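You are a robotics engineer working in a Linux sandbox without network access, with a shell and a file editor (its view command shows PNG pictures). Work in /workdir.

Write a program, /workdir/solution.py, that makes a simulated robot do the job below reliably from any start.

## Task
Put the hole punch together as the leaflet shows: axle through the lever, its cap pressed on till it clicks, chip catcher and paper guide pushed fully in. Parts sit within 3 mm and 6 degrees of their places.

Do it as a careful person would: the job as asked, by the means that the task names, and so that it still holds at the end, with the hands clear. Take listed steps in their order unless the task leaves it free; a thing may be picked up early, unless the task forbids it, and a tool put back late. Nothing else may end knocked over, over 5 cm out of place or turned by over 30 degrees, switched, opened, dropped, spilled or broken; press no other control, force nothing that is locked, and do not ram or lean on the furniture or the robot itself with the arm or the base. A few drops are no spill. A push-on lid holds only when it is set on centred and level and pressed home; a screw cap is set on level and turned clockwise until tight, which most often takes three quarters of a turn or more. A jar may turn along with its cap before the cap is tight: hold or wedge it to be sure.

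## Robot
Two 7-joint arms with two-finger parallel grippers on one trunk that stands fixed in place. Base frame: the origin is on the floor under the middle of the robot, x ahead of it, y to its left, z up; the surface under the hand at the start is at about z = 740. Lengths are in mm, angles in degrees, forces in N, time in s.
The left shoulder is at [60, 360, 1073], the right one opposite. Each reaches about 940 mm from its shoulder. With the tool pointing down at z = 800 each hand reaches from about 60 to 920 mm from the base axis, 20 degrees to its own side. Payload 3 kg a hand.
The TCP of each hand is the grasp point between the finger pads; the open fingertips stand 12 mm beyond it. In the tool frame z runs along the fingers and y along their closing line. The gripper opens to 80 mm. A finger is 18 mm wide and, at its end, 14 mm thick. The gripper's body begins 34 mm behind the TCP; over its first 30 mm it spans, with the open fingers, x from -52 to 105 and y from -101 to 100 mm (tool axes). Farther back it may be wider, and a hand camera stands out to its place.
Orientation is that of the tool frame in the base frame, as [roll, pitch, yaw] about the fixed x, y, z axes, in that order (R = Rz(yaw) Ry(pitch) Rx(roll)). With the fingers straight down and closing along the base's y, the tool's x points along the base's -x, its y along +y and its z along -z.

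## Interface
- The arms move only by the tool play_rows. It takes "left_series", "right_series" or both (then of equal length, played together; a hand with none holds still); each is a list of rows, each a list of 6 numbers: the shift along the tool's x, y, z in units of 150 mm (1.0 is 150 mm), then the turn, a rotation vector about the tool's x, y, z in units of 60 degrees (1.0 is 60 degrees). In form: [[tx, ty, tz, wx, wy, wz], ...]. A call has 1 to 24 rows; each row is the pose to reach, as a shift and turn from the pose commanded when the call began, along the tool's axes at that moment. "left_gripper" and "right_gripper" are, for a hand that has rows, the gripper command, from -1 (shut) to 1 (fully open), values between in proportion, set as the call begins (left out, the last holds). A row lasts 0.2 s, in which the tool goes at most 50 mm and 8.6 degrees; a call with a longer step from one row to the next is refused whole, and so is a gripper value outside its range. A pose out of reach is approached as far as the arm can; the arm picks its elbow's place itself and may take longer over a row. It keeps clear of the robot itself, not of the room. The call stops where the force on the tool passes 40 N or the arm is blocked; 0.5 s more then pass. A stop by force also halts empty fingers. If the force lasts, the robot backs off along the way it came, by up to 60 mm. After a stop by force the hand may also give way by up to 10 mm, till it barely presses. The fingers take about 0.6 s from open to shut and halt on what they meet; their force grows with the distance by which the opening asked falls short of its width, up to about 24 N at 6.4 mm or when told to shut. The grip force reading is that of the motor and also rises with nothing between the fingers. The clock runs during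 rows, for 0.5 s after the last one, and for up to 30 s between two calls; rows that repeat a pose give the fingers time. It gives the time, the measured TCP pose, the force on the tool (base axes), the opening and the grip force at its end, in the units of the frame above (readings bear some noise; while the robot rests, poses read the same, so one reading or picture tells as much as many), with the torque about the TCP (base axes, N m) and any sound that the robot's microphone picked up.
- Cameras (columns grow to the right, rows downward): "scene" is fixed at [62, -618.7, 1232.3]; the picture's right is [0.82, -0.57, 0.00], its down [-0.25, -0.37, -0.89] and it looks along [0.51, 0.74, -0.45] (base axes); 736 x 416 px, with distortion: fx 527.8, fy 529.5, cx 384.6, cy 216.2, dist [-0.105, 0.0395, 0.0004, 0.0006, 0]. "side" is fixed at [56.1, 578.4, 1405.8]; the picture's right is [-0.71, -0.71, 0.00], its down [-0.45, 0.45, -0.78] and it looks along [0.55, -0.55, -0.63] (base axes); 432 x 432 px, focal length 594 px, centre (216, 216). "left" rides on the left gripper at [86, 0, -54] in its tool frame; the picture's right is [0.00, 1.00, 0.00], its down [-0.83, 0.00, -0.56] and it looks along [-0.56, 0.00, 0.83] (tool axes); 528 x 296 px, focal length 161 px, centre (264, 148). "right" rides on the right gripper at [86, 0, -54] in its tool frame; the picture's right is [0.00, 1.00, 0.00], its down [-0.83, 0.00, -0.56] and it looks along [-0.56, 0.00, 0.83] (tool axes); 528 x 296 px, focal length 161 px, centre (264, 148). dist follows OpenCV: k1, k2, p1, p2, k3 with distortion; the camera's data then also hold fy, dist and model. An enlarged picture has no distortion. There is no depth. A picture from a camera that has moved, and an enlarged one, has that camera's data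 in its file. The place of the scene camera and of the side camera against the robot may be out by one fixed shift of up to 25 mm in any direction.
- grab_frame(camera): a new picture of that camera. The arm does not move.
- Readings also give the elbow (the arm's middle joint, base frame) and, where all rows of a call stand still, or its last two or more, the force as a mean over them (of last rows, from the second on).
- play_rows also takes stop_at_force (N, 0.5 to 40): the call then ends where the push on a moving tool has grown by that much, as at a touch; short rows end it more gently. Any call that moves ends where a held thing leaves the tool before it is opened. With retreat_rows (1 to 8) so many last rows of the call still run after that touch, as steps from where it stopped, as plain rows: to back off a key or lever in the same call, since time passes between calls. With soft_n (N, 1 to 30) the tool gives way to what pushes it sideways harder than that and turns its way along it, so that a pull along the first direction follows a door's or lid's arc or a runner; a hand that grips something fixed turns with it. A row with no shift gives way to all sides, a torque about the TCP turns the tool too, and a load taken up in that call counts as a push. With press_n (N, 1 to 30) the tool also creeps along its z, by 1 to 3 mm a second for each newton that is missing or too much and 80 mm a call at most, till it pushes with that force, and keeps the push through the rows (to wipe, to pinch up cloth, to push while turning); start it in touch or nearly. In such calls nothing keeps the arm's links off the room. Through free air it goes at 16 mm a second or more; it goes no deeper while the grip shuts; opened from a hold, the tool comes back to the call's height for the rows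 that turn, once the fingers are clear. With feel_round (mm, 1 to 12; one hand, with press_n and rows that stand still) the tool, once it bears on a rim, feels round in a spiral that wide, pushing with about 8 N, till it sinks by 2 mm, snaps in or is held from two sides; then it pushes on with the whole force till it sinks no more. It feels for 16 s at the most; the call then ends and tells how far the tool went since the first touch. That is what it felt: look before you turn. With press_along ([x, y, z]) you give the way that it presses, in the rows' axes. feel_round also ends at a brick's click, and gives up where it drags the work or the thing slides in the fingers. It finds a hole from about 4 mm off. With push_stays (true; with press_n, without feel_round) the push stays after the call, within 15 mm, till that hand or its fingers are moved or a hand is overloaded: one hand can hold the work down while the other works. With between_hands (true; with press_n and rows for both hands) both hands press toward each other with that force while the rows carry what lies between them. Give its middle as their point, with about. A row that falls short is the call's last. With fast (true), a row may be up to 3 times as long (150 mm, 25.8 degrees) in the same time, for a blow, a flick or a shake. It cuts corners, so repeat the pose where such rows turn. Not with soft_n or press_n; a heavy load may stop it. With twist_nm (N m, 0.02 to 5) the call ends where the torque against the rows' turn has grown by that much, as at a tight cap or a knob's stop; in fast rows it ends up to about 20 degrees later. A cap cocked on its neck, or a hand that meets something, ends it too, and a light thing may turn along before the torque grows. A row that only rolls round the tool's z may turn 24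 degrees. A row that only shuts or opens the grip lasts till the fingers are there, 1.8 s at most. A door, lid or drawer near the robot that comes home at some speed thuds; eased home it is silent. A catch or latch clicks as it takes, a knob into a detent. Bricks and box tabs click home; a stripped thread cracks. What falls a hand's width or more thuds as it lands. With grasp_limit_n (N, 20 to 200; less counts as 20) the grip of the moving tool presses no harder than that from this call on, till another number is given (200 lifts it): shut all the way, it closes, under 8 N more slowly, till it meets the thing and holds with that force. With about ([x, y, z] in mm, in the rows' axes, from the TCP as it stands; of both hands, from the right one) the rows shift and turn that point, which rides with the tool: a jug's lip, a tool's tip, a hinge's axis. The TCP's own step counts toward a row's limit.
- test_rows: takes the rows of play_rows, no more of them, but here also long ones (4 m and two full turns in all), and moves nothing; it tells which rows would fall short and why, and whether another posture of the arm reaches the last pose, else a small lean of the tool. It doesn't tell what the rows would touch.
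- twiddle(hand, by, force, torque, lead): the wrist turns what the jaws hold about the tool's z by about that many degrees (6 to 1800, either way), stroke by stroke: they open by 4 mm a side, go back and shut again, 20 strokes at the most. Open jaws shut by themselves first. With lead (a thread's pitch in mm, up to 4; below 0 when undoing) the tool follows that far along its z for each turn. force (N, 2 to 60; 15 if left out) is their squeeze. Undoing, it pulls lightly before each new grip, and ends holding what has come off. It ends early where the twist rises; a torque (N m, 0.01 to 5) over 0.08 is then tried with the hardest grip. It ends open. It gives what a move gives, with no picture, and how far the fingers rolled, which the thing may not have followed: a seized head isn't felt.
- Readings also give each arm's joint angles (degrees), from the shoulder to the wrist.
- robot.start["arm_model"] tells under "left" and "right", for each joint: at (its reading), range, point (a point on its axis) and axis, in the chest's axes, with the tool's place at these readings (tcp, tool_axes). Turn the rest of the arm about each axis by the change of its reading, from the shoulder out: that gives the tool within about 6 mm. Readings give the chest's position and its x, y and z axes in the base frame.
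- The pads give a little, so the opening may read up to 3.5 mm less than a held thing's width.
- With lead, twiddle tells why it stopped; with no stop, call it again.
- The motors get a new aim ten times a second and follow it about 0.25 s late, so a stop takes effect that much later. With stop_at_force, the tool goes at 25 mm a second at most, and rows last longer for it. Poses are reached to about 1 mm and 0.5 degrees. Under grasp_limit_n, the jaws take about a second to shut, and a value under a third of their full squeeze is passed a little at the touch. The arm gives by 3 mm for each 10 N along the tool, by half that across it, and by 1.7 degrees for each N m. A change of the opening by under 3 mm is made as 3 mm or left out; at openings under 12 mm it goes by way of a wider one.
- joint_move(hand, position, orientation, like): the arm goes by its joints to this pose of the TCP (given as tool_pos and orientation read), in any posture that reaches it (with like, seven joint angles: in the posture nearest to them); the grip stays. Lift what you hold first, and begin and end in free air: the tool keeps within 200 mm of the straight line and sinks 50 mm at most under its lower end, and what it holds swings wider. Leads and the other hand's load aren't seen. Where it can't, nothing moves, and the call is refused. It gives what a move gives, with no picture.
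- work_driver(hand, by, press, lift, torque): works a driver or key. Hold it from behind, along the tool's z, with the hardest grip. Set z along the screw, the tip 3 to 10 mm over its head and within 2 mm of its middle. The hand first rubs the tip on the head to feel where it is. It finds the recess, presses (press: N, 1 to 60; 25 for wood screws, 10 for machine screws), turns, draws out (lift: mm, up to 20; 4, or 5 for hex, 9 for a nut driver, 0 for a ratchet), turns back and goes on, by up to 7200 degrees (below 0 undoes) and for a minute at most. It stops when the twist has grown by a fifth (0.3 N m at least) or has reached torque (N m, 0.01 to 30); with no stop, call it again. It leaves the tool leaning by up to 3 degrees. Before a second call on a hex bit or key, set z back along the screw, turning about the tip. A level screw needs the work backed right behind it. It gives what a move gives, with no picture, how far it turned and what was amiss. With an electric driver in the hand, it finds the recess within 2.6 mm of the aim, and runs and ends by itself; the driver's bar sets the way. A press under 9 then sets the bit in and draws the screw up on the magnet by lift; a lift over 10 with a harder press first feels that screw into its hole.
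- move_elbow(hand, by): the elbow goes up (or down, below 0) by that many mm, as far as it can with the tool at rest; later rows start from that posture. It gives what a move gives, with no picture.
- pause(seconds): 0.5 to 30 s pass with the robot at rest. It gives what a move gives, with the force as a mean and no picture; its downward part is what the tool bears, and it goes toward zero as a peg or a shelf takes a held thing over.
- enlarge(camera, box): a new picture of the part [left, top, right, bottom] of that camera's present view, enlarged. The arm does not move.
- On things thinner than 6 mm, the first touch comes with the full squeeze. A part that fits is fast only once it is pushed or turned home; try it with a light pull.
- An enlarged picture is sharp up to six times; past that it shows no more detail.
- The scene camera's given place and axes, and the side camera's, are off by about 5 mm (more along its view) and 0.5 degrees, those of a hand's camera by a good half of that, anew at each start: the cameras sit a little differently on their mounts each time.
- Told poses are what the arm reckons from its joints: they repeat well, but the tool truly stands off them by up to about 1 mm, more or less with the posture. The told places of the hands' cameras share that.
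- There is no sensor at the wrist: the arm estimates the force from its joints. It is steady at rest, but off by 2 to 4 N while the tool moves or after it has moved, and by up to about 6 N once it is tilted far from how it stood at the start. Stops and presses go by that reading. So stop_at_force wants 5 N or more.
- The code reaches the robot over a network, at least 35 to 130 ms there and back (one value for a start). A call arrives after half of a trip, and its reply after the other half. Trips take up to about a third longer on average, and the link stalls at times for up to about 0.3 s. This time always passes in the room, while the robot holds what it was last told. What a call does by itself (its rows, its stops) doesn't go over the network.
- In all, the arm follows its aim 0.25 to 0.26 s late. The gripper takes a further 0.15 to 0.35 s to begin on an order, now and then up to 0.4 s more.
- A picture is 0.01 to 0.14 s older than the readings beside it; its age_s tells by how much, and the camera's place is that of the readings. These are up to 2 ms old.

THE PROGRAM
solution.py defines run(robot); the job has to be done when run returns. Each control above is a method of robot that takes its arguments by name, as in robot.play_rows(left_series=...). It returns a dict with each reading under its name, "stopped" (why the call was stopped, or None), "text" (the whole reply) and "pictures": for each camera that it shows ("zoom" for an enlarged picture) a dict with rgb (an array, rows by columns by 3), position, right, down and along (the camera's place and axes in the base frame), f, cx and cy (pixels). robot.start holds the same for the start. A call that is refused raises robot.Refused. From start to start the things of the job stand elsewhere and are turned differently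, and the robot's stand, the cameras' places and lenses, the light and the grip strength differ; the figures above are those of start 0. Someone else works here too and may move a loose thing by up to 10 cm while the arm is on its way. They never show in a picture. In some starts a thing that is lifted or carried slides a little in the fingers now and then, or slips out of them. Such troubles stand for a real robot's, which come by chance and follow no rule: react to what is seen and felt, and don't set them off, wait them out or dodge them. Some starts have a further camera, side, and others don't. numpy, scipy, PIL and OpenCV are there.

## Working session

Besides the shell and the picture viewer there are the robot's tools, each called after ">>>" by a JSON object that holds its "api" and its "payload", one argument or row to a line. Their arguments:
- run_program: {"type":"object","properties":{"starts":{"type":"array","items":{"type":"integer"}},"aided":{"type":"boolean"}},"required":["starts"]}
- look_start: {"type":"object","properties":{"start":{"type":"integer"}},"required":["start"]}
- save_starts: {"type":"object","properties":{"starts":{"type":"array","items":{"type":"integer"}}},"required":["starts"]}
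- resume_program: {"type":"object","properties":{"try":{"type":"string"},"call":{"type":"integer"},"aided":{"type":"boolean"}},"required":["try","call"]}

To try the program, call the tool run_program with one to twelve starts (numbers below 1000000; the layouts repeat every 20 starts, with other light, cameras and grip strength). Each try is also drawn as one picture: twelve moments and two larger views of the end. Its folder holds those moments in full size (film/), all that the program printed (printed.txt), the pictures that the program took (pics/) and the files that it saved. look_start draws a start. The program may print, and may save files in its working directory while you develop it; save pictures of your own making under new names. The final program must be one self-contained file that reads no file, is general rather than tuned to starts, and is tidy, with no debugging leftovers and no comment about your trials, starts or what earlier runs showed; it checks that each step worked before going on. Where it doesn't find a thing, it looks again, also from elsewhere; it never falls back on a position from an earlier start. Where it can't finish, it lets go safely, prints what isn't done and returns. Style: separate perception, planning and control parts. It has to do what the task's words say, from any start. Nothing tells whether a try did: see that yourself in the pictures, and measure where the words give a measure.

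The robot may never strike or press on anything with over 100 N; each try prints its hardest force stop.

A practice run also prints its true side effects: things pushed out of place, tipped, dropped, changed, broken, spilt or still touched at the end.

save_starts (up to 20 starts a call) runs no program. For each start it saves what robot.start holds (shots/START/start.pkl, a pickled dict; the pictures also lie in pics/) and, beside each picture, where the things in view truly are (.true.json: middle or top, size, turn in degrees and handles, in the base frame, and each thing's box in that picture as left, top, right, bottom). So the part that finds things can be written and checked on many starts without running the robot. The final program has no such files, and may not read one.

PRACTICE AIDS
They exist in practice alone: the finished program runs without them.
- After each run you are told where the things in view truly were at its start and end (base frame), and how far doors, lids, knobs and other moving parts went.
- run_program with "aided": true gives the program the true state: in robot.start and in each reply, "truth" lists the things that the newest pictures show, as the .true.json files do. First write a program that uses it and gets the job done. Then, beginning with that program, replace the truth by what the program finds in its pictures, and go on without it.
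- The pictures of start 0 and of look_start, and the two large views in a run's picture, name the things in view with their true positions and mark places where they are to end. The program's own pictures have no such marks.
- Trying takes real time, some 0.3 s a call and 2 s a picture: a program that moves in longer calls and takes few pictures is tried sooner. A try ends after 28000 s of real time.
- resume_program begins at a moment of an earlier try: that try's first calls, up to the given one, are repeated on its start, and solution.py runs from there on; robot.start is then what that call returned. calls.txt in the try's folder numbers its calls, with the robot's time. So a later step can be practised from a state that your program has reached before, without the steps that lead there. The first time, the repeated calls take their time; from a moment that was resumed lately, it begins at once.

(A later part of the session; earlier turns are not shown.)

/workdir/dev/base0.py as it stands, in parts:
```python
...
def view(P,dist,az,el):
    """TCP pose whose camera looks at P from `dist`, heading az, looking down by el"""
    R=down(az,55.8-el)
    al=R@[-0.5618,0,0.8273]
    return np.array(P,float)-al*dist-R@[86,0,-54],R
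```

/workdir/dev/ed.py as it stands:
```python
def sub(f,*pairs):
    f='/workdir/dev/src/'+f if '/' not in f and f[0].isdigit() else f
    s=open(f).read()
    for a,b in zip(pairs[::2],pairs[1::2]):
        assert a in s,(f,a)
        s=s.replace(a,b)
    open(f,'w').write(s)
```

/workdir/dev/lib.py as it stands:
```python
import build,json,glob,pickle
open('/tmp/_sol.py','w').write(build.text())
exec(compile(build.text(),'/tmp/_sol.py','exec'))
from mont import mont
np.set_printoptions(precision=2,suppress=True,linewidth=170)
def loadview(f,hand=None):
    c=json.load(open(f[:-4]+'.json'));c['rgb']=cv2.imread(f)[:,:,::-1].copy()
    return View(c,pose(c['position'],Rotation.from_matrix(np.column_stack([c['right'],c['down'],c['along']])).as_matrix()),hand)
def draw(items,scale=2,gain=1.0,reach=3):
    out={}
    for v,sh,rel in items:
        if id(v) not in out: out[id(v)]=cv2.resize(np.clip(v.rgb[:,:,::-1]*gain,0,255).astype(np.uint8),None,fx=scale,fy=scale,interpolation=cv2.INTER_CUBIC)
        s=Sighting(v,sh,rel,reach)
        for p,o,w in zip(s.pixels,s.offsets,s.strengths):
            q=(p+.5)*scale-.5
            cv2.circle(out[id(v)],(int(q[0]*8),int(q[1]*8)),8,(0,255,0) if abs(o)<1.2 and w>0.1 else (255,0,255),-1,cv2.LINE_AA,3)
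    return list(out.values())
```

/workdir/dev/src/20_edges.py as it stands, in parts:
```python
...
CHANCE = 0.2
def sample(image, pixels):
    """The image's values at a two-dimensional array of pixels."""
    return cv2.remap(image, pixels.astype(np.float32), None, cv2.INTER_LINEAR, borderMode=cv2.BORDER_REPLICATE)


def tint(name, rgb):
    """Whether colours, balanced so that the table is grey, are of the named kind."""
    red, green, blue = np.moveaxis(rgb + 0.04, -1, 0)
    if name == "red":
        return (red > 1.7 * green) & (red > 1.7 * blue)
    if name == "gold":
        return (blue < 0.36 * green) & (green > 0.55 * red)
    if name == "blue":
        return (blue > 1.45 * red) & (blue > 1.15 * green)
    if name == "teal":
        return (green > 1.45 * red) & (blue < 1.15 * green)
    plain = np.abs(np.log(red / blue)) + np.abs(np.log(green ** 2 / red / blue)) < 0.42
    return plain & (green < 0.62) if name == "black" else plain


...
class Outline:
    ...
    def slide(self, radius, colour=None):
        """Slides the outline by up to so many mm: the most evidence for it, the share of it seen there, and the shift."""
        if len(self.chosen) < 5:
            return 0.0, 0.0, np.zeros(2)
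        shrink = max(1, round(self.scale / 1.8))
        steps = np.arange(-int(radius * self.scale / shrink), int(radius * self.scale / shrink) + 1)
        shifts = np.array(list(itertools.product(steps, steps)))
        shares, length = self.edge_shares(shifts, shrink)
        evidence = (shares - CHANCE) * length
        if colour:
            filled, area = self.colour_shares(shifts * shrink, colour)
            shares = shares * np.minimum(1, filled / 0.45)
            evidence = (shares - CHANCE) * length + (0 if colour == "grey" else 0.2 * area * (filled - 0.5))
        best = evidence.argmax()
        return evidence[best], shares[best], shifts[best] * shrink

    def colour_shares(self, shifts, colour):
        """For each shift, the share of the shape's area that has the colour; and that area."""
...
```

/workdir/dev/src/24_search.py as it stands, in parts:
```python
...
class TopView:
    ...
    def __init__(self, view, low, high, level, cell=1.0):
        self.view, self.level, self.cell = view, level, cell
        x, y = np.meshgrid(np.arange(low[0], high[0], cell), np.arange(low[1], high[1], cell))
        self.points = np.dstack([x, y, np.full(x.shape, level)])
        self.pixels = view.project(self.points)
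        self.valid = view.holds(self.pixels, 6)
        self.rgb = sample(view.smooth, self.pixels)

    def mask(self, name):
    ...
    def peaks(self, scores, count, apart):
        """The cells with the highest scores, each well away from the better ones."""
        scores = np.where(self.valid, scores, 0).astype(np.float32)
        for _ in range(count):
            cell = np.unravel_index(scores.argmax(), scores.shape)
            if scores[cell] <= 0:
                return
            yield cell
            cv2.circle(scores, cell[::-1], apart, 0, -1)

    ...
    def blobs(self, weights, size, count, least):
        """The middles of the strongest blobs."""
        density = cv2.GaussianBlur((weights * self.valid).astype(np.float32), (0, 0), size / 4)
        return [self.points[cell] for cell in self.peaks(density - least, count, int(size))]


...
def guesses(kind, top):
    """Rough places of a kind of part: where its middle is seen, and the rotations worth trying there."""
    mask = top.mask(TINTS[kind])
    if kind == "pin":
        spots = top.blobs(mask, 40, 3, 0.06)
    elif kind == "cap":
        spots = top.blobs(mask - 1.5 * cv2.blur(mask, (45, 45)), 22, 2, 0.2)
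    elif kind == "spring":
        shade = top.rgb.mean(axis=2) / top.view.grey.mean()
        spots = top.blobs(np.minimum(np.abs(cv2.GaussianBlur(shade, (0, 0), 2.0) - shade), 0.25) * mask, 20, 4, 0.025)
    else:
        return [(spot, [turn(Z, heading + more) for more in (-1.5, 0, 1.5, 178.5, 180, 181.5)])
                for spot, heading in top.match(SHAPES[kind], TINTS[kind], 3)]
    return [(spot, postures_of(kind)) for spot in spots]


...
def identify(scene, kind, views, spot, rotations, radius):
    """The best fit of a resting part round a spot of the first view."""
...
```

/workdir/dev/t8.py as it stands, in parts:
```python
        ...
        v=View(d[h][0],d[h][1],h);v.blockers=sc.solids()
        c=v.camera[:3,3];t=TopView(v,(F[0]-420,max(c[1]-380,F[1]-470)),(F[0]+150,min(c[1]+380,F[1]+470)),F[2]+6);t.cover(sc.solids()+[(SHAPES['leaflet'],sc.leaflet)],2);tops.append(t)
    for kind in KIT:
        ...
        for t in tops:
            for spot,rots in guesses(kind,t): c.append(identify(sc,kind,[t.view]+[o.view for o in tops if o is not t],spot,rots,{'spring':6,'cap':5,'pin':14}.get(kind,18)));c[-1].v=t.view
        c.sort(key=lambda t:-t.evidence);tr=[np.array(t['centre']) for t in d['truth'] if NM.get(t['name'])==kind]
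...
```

View /tmp/m.png

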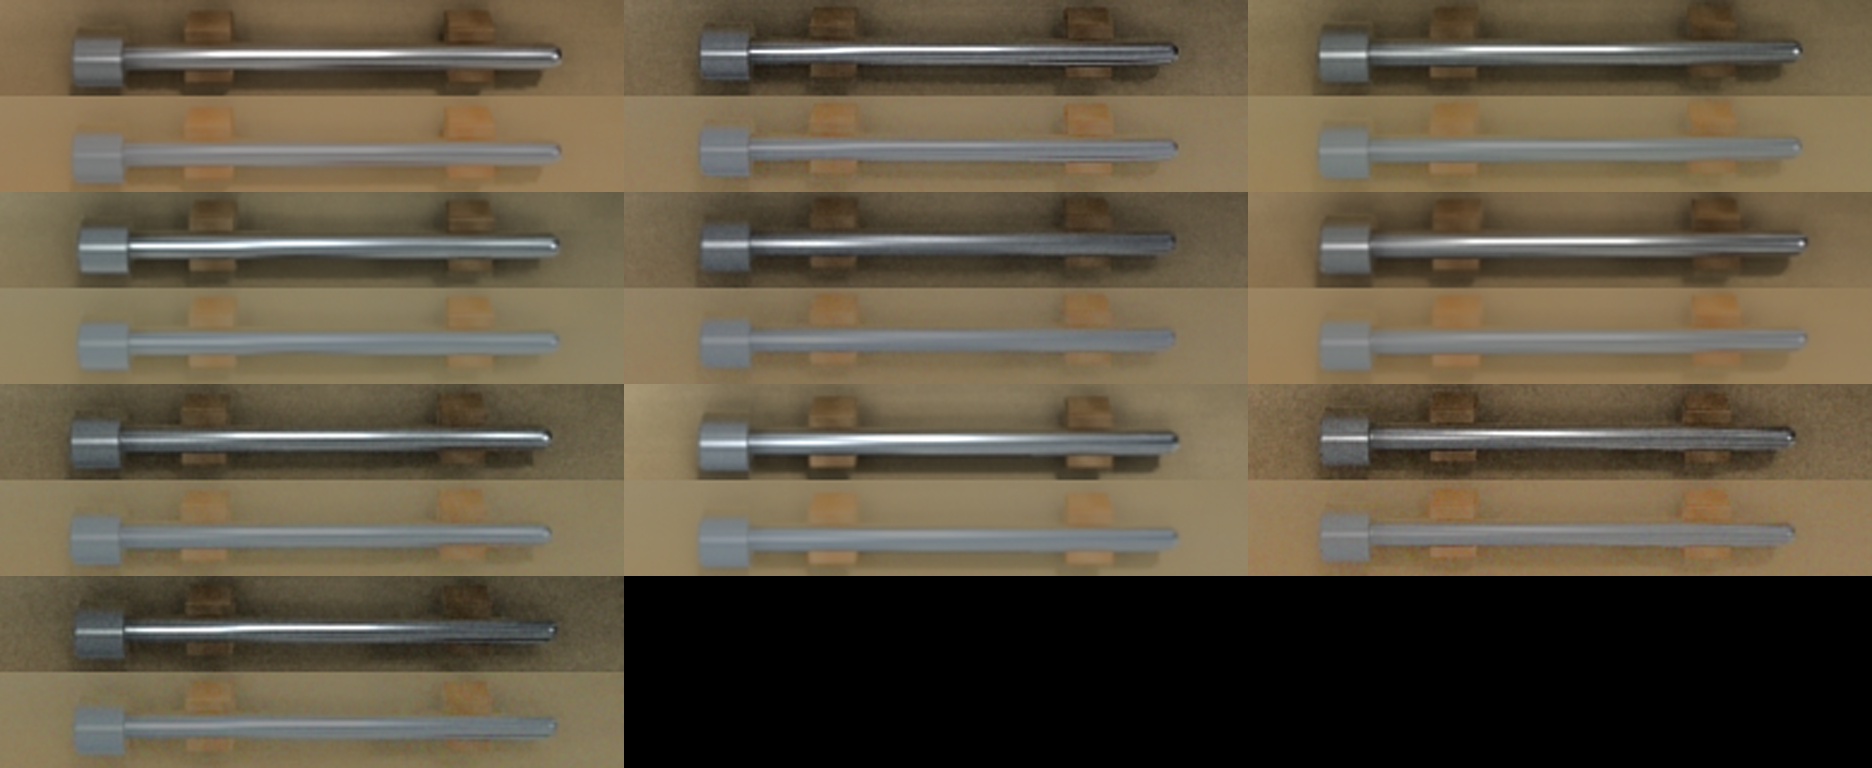

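```bash
cd /workdir/dev; python3 - <<'E'
from ed import sub
sub('20_edges.py','(blue < 0.36 * green) & (green > 0.55 * red)','(blue < 0.56 * green) & (green > 0.66 * red)',
'''        evidence = (shares - CHANCE) * length
        if colour:
            filled, area = self.colour_shares(shifts * shrink, colour)
            shares = shares * np.minimum(1, filled / 0.45)
            evidence = (shares - CHANCE) * length + (0 if colour == "grey" else 0.2 * area * (filled - 0.5))
''','''        if colour:
            filled, area = self.colour_shares(shifts * shrink, colour)
            shares = shares * np.minimum(1, filled / (0.45 if colour == "grey" else 0.75))
            length = length + (0 if colour == "grey" else 0.3 * area * filled)
        evidence = (shares - CHANCE) * length
''')
sub('24_search.py','''        self.rgb = sample(view.smooth, self.pixels)
''','''        self.wanted = np.ones(x.shape, bool)
        self.rgb = sample(view.smooth, self.pixels)
''','scores = np.where(self.valid, scores, 0)','scores = np.where(self.valid & self.wanted, scores, 0)','TINTS[kind], 3)]','TINTS[kind], 2)]','top.blobs(mask, 40, 3, 0.06)','top.blobs(mask, 40, 2, 0.12)')
sub('t8.py',"identify(sc,kind,[t.view]+[o.view for o in tops if o is not t],","identify(sc,kind,[t.view],","tops.append(t)","tops.append(t);t.wanted=(t.points[...,1]-F[1])*np.sign(c[1]-F[1])>-25")
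E
(python3 t8.py 32 23 25 26 22 > /tmp/a.txt &  python3 t8.py 34 35 36 37 38 > /tmp/b.txt; wait); cat /tmp/a.txt /tmp/b.txt | grep -v leaf | cut -d'|' -f1-3 | sort -k2,2 -s | awk '{printf "%-66s%s",$0,(NR%2?"":"\n")}'
```

```text
32 axle 2.6s *58 0.36 e1 | -18 0.15 e48 | -49 0.07 e461           23 axle 2.8s *56 0.36 e1 | -7 0.18 e35 | -9 0.17 e503             
25 axle 2.7s *66 0.39 e1 | -4 0.19 e96 | -24 0.13 e494            26 axle 2.9s *48 0.34 e2 | 5 0.21 e484 | -13 0.16 e35             
22 axle 2.7s *66 0.39 e2 | 3 0.21 e57 | -16 0.15 e281             34 axle 2.8s *64 0.38 e2 | 35 0.30 e480 | -13 0.16 e53            
35 axle 2.8s *51 0.34 e1 | 7 0.22 e72 | -34 0.11 e388             36 axle 2.7s *56 0.36 e2 | 17 0.25 e98 | -5 0.19 e490             
37 axle 2.9s *4 0.21 e35 | -8 0.18 e13 | -44 0.08 e462            38 axle 2.7s *63 0.38 e1 | -17 0.14 e57 | -55 0.05 e298           
32 cap 0.9s *52 0.52 e4 | -7 0.17 e670 | -8 0.17 e711             23 cap 1.0s *58 0.51 e1 | -2 0.18 e306 | -16 0.09 e558            
25 cap 0.9s *62 0.56 e1 | 24 0.29 e301 | -15 0.10 e585            26 cap 1.0s *61 0.52 e1 | -7 0.16 e300 | -8 0.16 e497             
22 cap 0.9s *61 0.55 e2 | 27 0.30 e298 | -22 0.02 e561            34 cap 0.9s *63 0.56 e1 | -5 0.18 e262 | -5 0.16 e555             
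35 cap 0.9s *56 0.52 e1 | 8 0.23 e213 | -15 0.08 e456             36 cap 0.9s *62 0.56 e1 | -10 0.15 e708 | -15 0.07 e243           
37 cap 1.0s *48 0.49 e1 | -3 0.19 e265 | -18 0.00 e612            38 cap 0.9s *53 0.51 e1 | 0 0.20 e308 | -12 0.12 e556             
32 catcher 4.9s *254 0.46 e1 | 46 0.25 e19 | -78 0.11 e320        23 catcher 4.7s *176 0.38 e1 | -8 0.19 e9 | -20 0.17 e495         
25 catcher 4.9s *204 0.41 e1 | -79 0.12 e541 | -89 0.11 e645      26 catcher 4.9s *291 0.48 e0 | 248 0.46 e1 | -145 0.00 e37        
22 catcher 5.1s *164 0.42 e2 | -107 0.09 e412 | -137 0.06 e264    34 catcher 5.4s *218 0.47 e1 | -35 0.16 e577 | -94 0.10 e651      
35 catcher 5.0s *181 0.45 e0 | -67 0.12 e341 | -146 0.03 e354     36 catcher 4.9s *125 0.33 e5 | -1 0.20 e409 | -40 0.14 e567       
37 catcher 4.6s *163 0.43 e1 | 67 0.29 e18 | -109 0.09 e400       38 catcher 5.2s *184 0.39 e1 | 118 0.32 e13 | 6 0.21 e20          
32 guide 2.9s *98 0.42 e1 | 41 0.31 e14 | -68 0.08 e455           23 guide 2.9s *121 0.42 e2 | -67 0.08 e506 | -71 0.07 e320        
25 guide 2.9s *127 0.52 e2 | -33 0.12 e51 | -46 0.12 e423         26 guide 3.2s *158 0.49 e0 | -13 0.18 e498 | -40 0.11 e29         
22 guide 2.8s *150 0.47 e1 | -30 0.13 e29 | -42 0.13 e476         34 guide 2.8s *118 0.41 e2 | -25 0.16 e514 | -47 0.12 e531        
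35 guide 2.9s *130 0.44 e2 | 17 0.23 e12 | -68 0.08 e464          36 guide 2.8s *139 0.56 e1 | -32 0.13 e47 | -38 0.13 e503         
37 guide 3.0s *118 0.48 e2 | 20 0.25 e21 | -75 0.07 e454          38 guide 2.8s *132 0.44 e0 | -46 0.12 e37 | -82 0.05 e537         
32 lever 4.4s *995 0.47 e2 | 34 0.21 e87 | -169 0.00 e270         23 lever 4.2s *1347 0.56 e2 | 1 0.20 e85 | -127 0.00 e394         
25 lever 4.0s *1478 0.59 e2 | -142 0.00 e368 | -155 0.00 e438     26 lever 4.3s *1374 0.55 e2 | -4 0.20 e87 | -158 0.00 e368        
22 lever 4.6s *1164 0.50 e1 | -129 0.00 e326 | -157 0.00 e316     34 lever 4.5s *939 0.45 e2 | -155 0.00 e369 | -160 0.00 e454      
35 lever 4.2s *1001 0.44 e1 | -134 0.00 e393 | -151 0.00 e501     36 lever 3.9s *1134 0.49 e3 | 59 0.22 e90 | -159 0.00 e434        
37 lever 4.3s *1139 0.49 e1 | -41 0.19 e87 | -129 0.00 e307       38 lever 4.5s *1541 0.60 e3 | -126 0.00 e386 | -145 0.00 e359     
32 pin 1.9s *72 0.47 e2 | *66 0.43 e2 | 56 0.40 e3                23 pin 1.3s *84 0.49 e1 | *61 0.41 e2                             
25 pin 1.1s *80 0.48 e0 | *73 0.46 e3                             26 pin 1.3s *75 0.47 e1 | *56 0.40 e2                             
22 pin 1.9s *91 0.52 e1 | *75 0.47 e3 | 62 0.40 e2                34 pin 1.9s *69 0.44 e1 | *42 0.46 e1 | 34 0.40 e2                
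35 pin 1.2s *61 0.42 e1 | *52 0.39 e2                             36 pin 1.2s *69 0.45 e2 | *59 0.42 e1                             
37 pin 1.3s *81 0.49 e1 | *69 0.45 e1                             38 pin 1.1s *89 0.52 e1 | *56 0.39 e2                             
32 spring 1.9s *23 0.38 e1 | *19 0.39 e1 | 19 0.36 e6             23 spring 1.9s *33 0.57 e2 | *28 0.43 e2 | 23 0.39 e5             
25 spring 1.5s *19 0.39 e0 | *11 0.30 e4 | -0 0.20 e24            26 spring 2.1s *30 0.47 e1 | 21 0.39 e2 | *2 0.22 e5              
22 spring 1.9s *27 0.51 e1 | *22 0.41 e0 | 2 0.21 e158            34 spring 1.8s *27 0.75 e2 | *25 0.48 e2 | 2 0.21 e568            
35 spring 1.6s *27 0.54 e0 | *25 0.50 e1 | -3 0.16 e110           36 spring 1.9s *32 0.59 e2 | *25 0.54 e2 | -0 0.20 e181           
37 spring 2.1s *29 0.51 e1 | *26 0.45 e1 | 4 0.24 e168            38 spring 1.4s *24 0.52 e1 | *0 0.20 e167 | -7 0.16 e611          
```

```bash
cd /workdir; ls dev dev/src; wc -l dev/src/*.py
```

```text
dev:
base0.py
build.py
cam.py
dimfit.py
ed.py
lib.py
mkdata.py
mont.py
p1.py
p2.py
parts_dev.py
src
survey.pkl
t1.py
t2.py
t3.py
t4.py
t5.py
t6.py
t7.py
t8.py
t9.py

dev/src:
00_geometry.py
10_shapes.py
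12_parts.py
20_edges.py
21_camera.py
22_scene.py
24_search.py
30_kinematics.py
40_arm.py
   96 dev/src/00_geometry.py
  149 dev/src/10_shapes.py
  125 dev/src/12_parts.py
  253 dev/src/20_edges.py
   57 dev/src/21_camera.py
   87 dev/src/22_scene.py
  174 dev/src/24_search.py
   70 dev/src/30_kinematics.py
   62 dev/src/40_arm.py
 1073 total
```

```bash
cd /workdir/dev; cat src/00_geometry.py src/10_shapes.py src/12_parts.py
```

```text
"""Assembles a two-hole punch with two arms.

The file has five parts: geometry, shapes, perception, planning and control, followed by the job's steps.
Lengths are in mm and angles in degrees; a pose is a 4 x 4 matrix.
"""
import functools
import itertools

import cv2
import numpy as np
from scipy.spatial.transform import Rotation

# ======================================================================================================================
# Geometry
# ======================================================================================================================

X, Y, Z = np.eye(3)


def unit(v):
    v = np.asarray(v, float)
    return v / np.maximum(np.linalg.norm(v, axis=-1, keepdims=True), 1e-12)


def pose(position=(0, 0, 0), rotation=None):
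    result = np.eye(4)
    result[:3, 3] = position
    if rotation is not None:
        result[:3, :3] = rotation
    return result


def turn(axis, degrees):
    """The pose that turns about an axis through the origin."""
    return pose(rotation=Rotation.from_rotvec(unit(axis) * degrees, degrees=True).as_matrix())


def nudge(six):
    """The pose given by a shift and a rotation vector."""
    return pose(six[:3], Rotation.from_rotvec(np.array(six[3:], float), degrees=True).as_matrix())


def rotation_vector(rotation):
    return Rotation.from_matrix(rotation).as_rotvec(degrees=True)


def as_six(transform):
    return np.r_[transform[:3, 3], rotation_vector(transform[:3, :3])]


def inverse(transform):
    rotation = transform[:3, :3].T
    return pose(-rotation @ transform[:3, 3], rotation)


def apply(transform, points):
    return np.asarray(points, float) @ transform[:3, :3].T + transform[:3, 3]


def shifted(transform, shift):
    """The pose moved along the base's axes."""
    return pose(shift) @ transform


def gap(a, b):
    """Distance and angle between two poses."""
    six = as_six(inverse(a) @ b)
    return np.linalg.norm(six[:3]), np.linalg.norm(six[3:])


def angle_between(a, b):
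    return np.degrees(np.arccos(np.clip(unit(a) @ unit(b), -1, 1)))


def across(axis):
    """Two unit vectors that make a right-handed frame with the axis."""
    first = unit(np.cross(Z if abs(unit(axis)[2]) < 0.9 else Y, axis))
    return first, np.cross(unit(axis), first)


def along(position, axis):
    """A pose whose z is the given axis."""
    return pose(position, np.column_stack([*across(axis), unit(axis)]))


def hand_pose(position, yaw=0.0, tilt=0.0):
    """A tool pose: straight down, tilted away from the camera's side, then turned about the vertical."""
    return pose(position) @ turn(Z, yaw) @ turn(Y, 180 - tilt)


def between(start, end, step=40.0, degrees=7.5):
    """Poses along the straight way from start (left out) to end."""
    six = as_six(inverse(start) @ end)
    count = max(1, int(np.ceil(max(np.linalg.norm(six[:3]) / step, np.linalg.norm(six[3:]) / degrees))))
    return [start @ nudge(six * i / count) for i in range(1, count + 1)]


# ======================================================================================================================
# Shapes
# ======================================================================================================================

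class Shape:
    """A union of convex solids, with points sampled on its edges (for vision) and on its skin (for clearance)."""

    FACETS = 12

    def __init__(self, spacing=2.5, shiny=False):
        self.spacing, self.shiny = spacing, shiny
        self.solids, self.rings, self.samples, self.creases, self.stripes = [], [], [], [], []

    def count(self, length, spacing=None):
        return max(2, int(length / (spacing or self.spacing) + 0.637))

    def line(self, a, b, radii=(0, 0)):
        """A straight edge; with radii, one side of the outline of a round body about that line."""
        a, b = np.array(a, float), np.array(b, float)
        n = self.count(np.linalg.norm(b - a))
        t = (np.arange(n)[:, None] + 0.5) / n
        self.samples.append(np.hstack([a + t * (b - a), np.tile(unit(b - a), (n, 1)),
                                       radii[0] + t * (radii[1] - radii[0])]))

    def outline(self, corners):
        for a, b in zip(corners, np.roll(corners, 1, axis=0)):
            self.line(a, b)

    def circle(self, centre, axis, radius):
        u, v = across(axis)
        n = max(16, self.count(2 * np.pi * radius))
        t = np.arange(n)[:, None] * 2 * np.pi / n
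        self.samples.append(np.hstack([centre + radius * (np.cos(t) * u + np.sin(t) * v),
                                       np.cos(t) * v - np.sin(t) * u, np.zeros((n, 1))]))

    def stripe(self, centre, axis, radius):
        """A circle that stands for a texture of edges, whose exact places are not known."""
        self.circle(centre, axis, radius)
        self.stripes.append(self.samples.pop())

    def loft(self, near, far, edges=True):
        """The convex solid between two polygons with equally many corners."""
        near, far = np.array(near, float), np.array(far, float)
        near_next, far_next = np.roll(near, 1, axis=0), np.roll(far, 1, axis=0)
        normals = np.vstack([np.cross(far_next - near, far - near_next),
                             np.cross(near[1] - near[0], near[2] - near[1]), np.cross(far[1] - far[0], far[2] - far[1])])
        anchors = np.vstack([near, near[0], far[0]])
        middle = (near.mean(axis=0) + far.mean(axis=0)) / 2
        normals = unit(normals) * np.sign(np.sum(normals * (anchors - middle), axis=1))[:, None]
        planes = np.column_stack([normals, -np.sum(normals * anchors, axis=1)])
        self.solids.append(planes[np.arange(self.FACETS + 2) % len(planes)])
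        self.rings.append((near, far))
        if edges:
            first = len(self.samples)
            self.outline(near)
            self.outline(far)
            for a, b in zip(near, far):
                self.line(a, b)
            self.creases += self.samples[first:]
            del self.samples[first:]

    def box(self, x, y, z, edges=True):
        rings = [[(x[0], y[0], h), (x[1], y[0], h), (x[1], y[1], h), (x[0], y[1], h)] for h in z]
        self.loft(*rings, edges)

    def round(self, a, b, radius, end_radius=None, rims=(True, True), edges=True):
        """A cylinder or cone from a to b."""
        a, b = np.array(a, float), np.array(b, float)
        radii = np.array([radius, end_radius or radius])
        u, v = across(b - a)
        t = np.arange(self.FACETS)[:, None] * 2 * np.pi / self.FACETS
        ring = np.cos(t) * u + np.sin(t) * v
        self.loft(a + radii[0] * ring, b + radii[1] * ring, edges=False)
        if edges:
            self.line(a, b, radii)
            self.line(a, b, -radii)
            for centre, r, wanted in zip((a, b), radii, rims):
                if wanted:
                    self.circle(centre, b - a, r)

    def finish(self):
        """Packs the shape into arrays; edges where two solids join flush are left out."""
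        self.planes = np.array(self.solids).reshape(-1, self.FACETS + 2, 4)
        samples = [np.zeros((0, 7))] + self.samples
        if self.creases:
            creases = np.vstack(self.creases)
            u = unit(np.cross(creases[:, 3:6], (0.31, 0.17, 0.93)))
            v = np.cross(creases[:, 3:6], u)
            turns = np.arange(24) * np.pi / 12
            inside = sum(self.distance(creases[:, :3] + 0.4 * (np.cos(t) * u + np.sin(t) * v)) < 1e-3 for t in turns)
            samples.append(creases[(inside != 12) & (inside < 24)])
        self.sharp = sum(map(len, samples))
        samples = np.vstack(samples + self.stripes)
        self.points, self.tangents, self.radii = samples[:, :3], samples[:, 3:6], samples[:, 6]
        if self.rings:
            self.corners = np.vstack([np.vstack(ring) for ring in self.rings])
            self.middle = (self.corners.min(axis=0) + self.corners.max(axis=0)) / 2
            self.extent = np.linalg.norm(self.corners - self.middle, axis=1).max()
        return self

    def distance(self, points):
        """A lower bound of each point's distance from the shape, below zero inside it."""
        return (self.planes[..., :3] @ points.T + self.planes[..., 3:]).max(axis=1).min(axis=0)

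    def heights(self, points, inset):
        """The height of the upright solids that each point lies over by more than the inset."""
        tops = np.array([max(near[:, 2].max(), far[:, 2].max()) for near, far in self.rings])
        walls = np.abs(self.planes[..., 2:3]) < 0.1
        over = np.where(walls, self.planes[..., :2] @ points[:, :2].T + self.planes[..., 3:], -np.inf).max(axis=1) < -inset
        return np.where(over, tops[:, None], -np.inf).max(axis=0)

    def hides(self, points, eye):
        """Whether the shape lies between each point and the eye."""
        if not len(self.planes):
            return np.zeros(len(points), bool)
        start = self.planes[..., :3] @ points.T + self.planes[..., 3:] + 0.25
        rate = self.planes[..., :3] @ (eye - points).T
        crossing = -start / np.where(np.abs(rate) < 1e-9, 1e-9, rate)
        enter = np.where(rate <= -1e-9, crossing, 0).max(axis=1)
        leave = np.where(rate > -1e-9, crossing, 1).min(axis=1)
        return (np.maximum(enter, 0) < np.minimum(leave, 1)).any(axis=0)

    def edge_points(self, eye, chosen=slice(None)):
        """The edge samples as they appear from the eye: those on round bodies move out to the outline."""
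        points, tangents, radii = self.points[chosen], self.tangents[chosen], self.radii[chosen, None]
        offset = eye - points
        offset -= tangents * np.sum(offset * tangents, axis=1, keepdims=True)
        cosine = np.minimum(np.abs(radii) / np.maximum(np.linalg.norm(offset, axis=1, keepdims=True), 1e-6), 1)
        toward = unit(offset)
        return points + np.abs(radii) * cosine * toward + radii * np.sqrt(1 - cosine ** 2) * np.cross(tangents, toward)

    @functools.cache
    def skin(self, spacing=4.0):
        """Points spread over the surface, without the ends of round bodies."""
        patches = []
        for near, far in self.rings:
            patches += [(near[i - 1], near[i], far[i - 1], far[i]) for i in range(len(near))]
            if len(near) == 4:
                patches += [ring[[0, 1, 3, 2]] for ring in (near, far)]
        points = []
        for a, b, c, d in patches:
            s = np.linspace(0, 1, self.count(max(np.linalg.norm(b - a), np.linalg.norm(d - c)), spacing) + 1)
            t = np.linspace(0, 1, self.count(max(np.linalg.norm(c - a), np.linalg.norm(d - b)), spacing) + 1)
            s, t = (m.reshape(-1, 1) for m in np.meshgrid(s, t))
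            points.append((1 - t) * (a + s * (b - a)) + t * (c + s * (d - c)))
        points = np.vstack([self.corners] + points)
        return points[np.unique(np.round(points / (0.7 * spacing)), axis=0, return_index=True)[1]]


# The frame's origin is under its middle, with x toward its back. A loose part's x runs from its leading tip to the end
# by which it is held, and its z is up.

def section(x, half_width, bottom, top, lean=0.0):
    return [(x + lean, -half_width, bottom), (x + lean, half_width, bottom), (x, half_width, top), (x, -half_width, top)]


def frame_shape():
    shape = Shape(3.0)
    shape.box((-75, 75), (-61, 61), (0, 21.1))
    shape.box((40, 75), (-55, 55), (21.1, 67))
    shape.box((40, 43.2), (-55, 55), (67, 70.8))
    shape.box((71, 75), (-55, 55), (67, 73.6))
    for side in (-1, 1):
        shape.box((40, 75), (side * 55, side * 61), (21.1, 94))
        shape.box((2.9, 40), (side * 28.1, side * 52.1), (25, 44.6))
        shape.circle((57, side * 55, 79.1), Y, 4.6)
        shape.circle((57, side * 61, 79.1), Y, 4.6)
        shape.circle((15, side * 40, 44.6), Z, 3.1)
        shape.circle((15, side * 40, 48), Z, 9)
        shape.circle((15, side * 40, 48), Z, 11.25)
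    shape.outline([(-0.7, -61, 4), (30.7, -61, 4), (30.7, -61, 15.8), (-0.7, -61, 15.8)])
    shape.outline([(-50.3, 61, 4), (-36.5, 61, 4), (-36.5, 61, 15.7), (-50.3, 61, 15.7)])
    return shape.finish()


def headed_rod_shape(radius, length, head_radius, head_length, spacing):
    shape = Shape(spacing, shiny=True)
    shape.round((0, 0, 0), (2.7, 0, 0), 1.3, radius, rims=(True, False))
    shape.round((2.7, 0, 0), (length - head_length, 0, 0), radius, rims=(False, True))
    shape.round((length - head_length, 0, 0), (length, 0, 0), head_radius)
    return shape.finish()


def spring_shape():
    shape = Shape(1.2)
    shape.round((0, 0, 0), (19.5, 0, 0), 6.85)
    for x in (0, 19.5):
        shape.circle((x, 0, 0), X, 4.8)
    for x in np.linspace(2, 17.5, 8):
        shape.stripe((x, 0, 0), X, 6.85)
    return shape.finish()


def cap_shape():
    shape = Shape(1.2)
    shape.round((0, 0, 0), (16.8, 0, 0), 8.9, rims=(True, False))
    shape.round((16.8, 0, 0), (17.8, 0, 0), 8.9, 7.8, rims=(False, True))
    shape.circle((0, 0, 0), X, 4.6)
    return shape.finish()


def lever_shape():
    shape = Shape(3.0)
    shape.box((-12.9, 12.9), (-53.9, 53.9), (-12, 11.6))
    shape.box((12.9, 52.1), (-53.9, 53.9), (-3.8, 11.6))
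    shape.loft(section(52.1, 17, 0, 10), section(100.8, 17, 13.3, 22.2, 2.5))
    shape.loft(section(100.8, 18.3, 14.5, 22.4, 2.5), section(137, 18.3, 24, 31.8, 2.5))
    for side in (-1, 1):
        shape.circle((0, side * 53.9, 0), Y, 4.5)
    return shape.finish()


def catcher_shape():
    shape = Shape(2.5)
    shape.loft(section(0, 12.5, 2, 9), section(4, 15.3, 0, 11))
    shape.box((4, 5.5), (-15.3, 15.3), (0, 11))
    shape.box((5.5, 112.2), (-13.3, 13.3), (0, 2))
    shape.box((112.2, 115.2), (-15.3, 15.3), (0, 11))
    for side in (-1, 1):
        shape.box((5.5, 112.2), (side * 13.3, side * 15.3), (0, 11))
    shape.box((115.2, 131), (-15, 15), (-0.5, 25.7))
    return shape.finish()


def guide_shape():
    shape = Shape(2.5)
    shape.loft(section(0, 4.2, 2, 9), section(4.7, 6.55, 0, 10.8))
    shape.box((4.7, 131), (-6.55, 6.55), (0, 10.8))
    shape.box((131, 143.8), (-10.7, 10.7), (-0.5, 27.6))
    return shape.finish()


def board_shape():
    """The kit's board with its pegs, bushings and rests."""
    shape = Shape(6.0)
    shape.box((-130, 130), (-290, 290), (-BOARD_THICKNESS, 0))
    for x, y in BUSHINGS:
        shape.round((x, y, 0), (x, y, 20), 9, edges=False)
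    for y in (28.5, 76):
        shape.round((-100, y, 0), (-100, y, 7.5), 3, edges=False)
    shape.box((34, 101), (176.5, 186.5), (0, 7.5), edges=False)
    for y in (-129, -209):
        shape.box((96, 113), (y - 7, y + 7), (0, 14.3), edges=False)
    shape.box((-33.5, -6.5), (-261.3, -247.6), (0, 5), edges=False)
    for x in (-33.5, -10.5):
        shape.box((x, x + 4), (-261.3, -247.6), (5, 8), edges=False)
    return shape.finish()


def leaflet_shape():
    """The leaning card, with its origin at the middle of its foot."""
    shape = Shape(12.0)
    shape.loft(section(0, 211, 0, 262, 0) + np.outer((0, 0, 151, 151), X), section(190, 211, 0, 262), edges=False)
    shape.outline(shape.rings[0][0] + 4 * Z)
    return shape.finish()


BOARD_THICKNESS = 8.0
BUSHINGS = ((-100, -19.3), (-100, -66.5))

SHAPES = {
    "board": board_shape(),
    "leaflet": leaflet_shape(),
    "frame": frame_shape(),
    "spring": spring_shape(),
    "pin": headed_rod_shape(2.95, 48, 7.85, 9.8, 1.5),
    "lever": lever_shape(),
    "axle": headed_rod_shape(4.0, 147.3, 8.95, 14.3, 2.0),
    "cap": cap_shape(),
    "catcher": catcher_shape(),
    "guide": guide_shape(),
}
```

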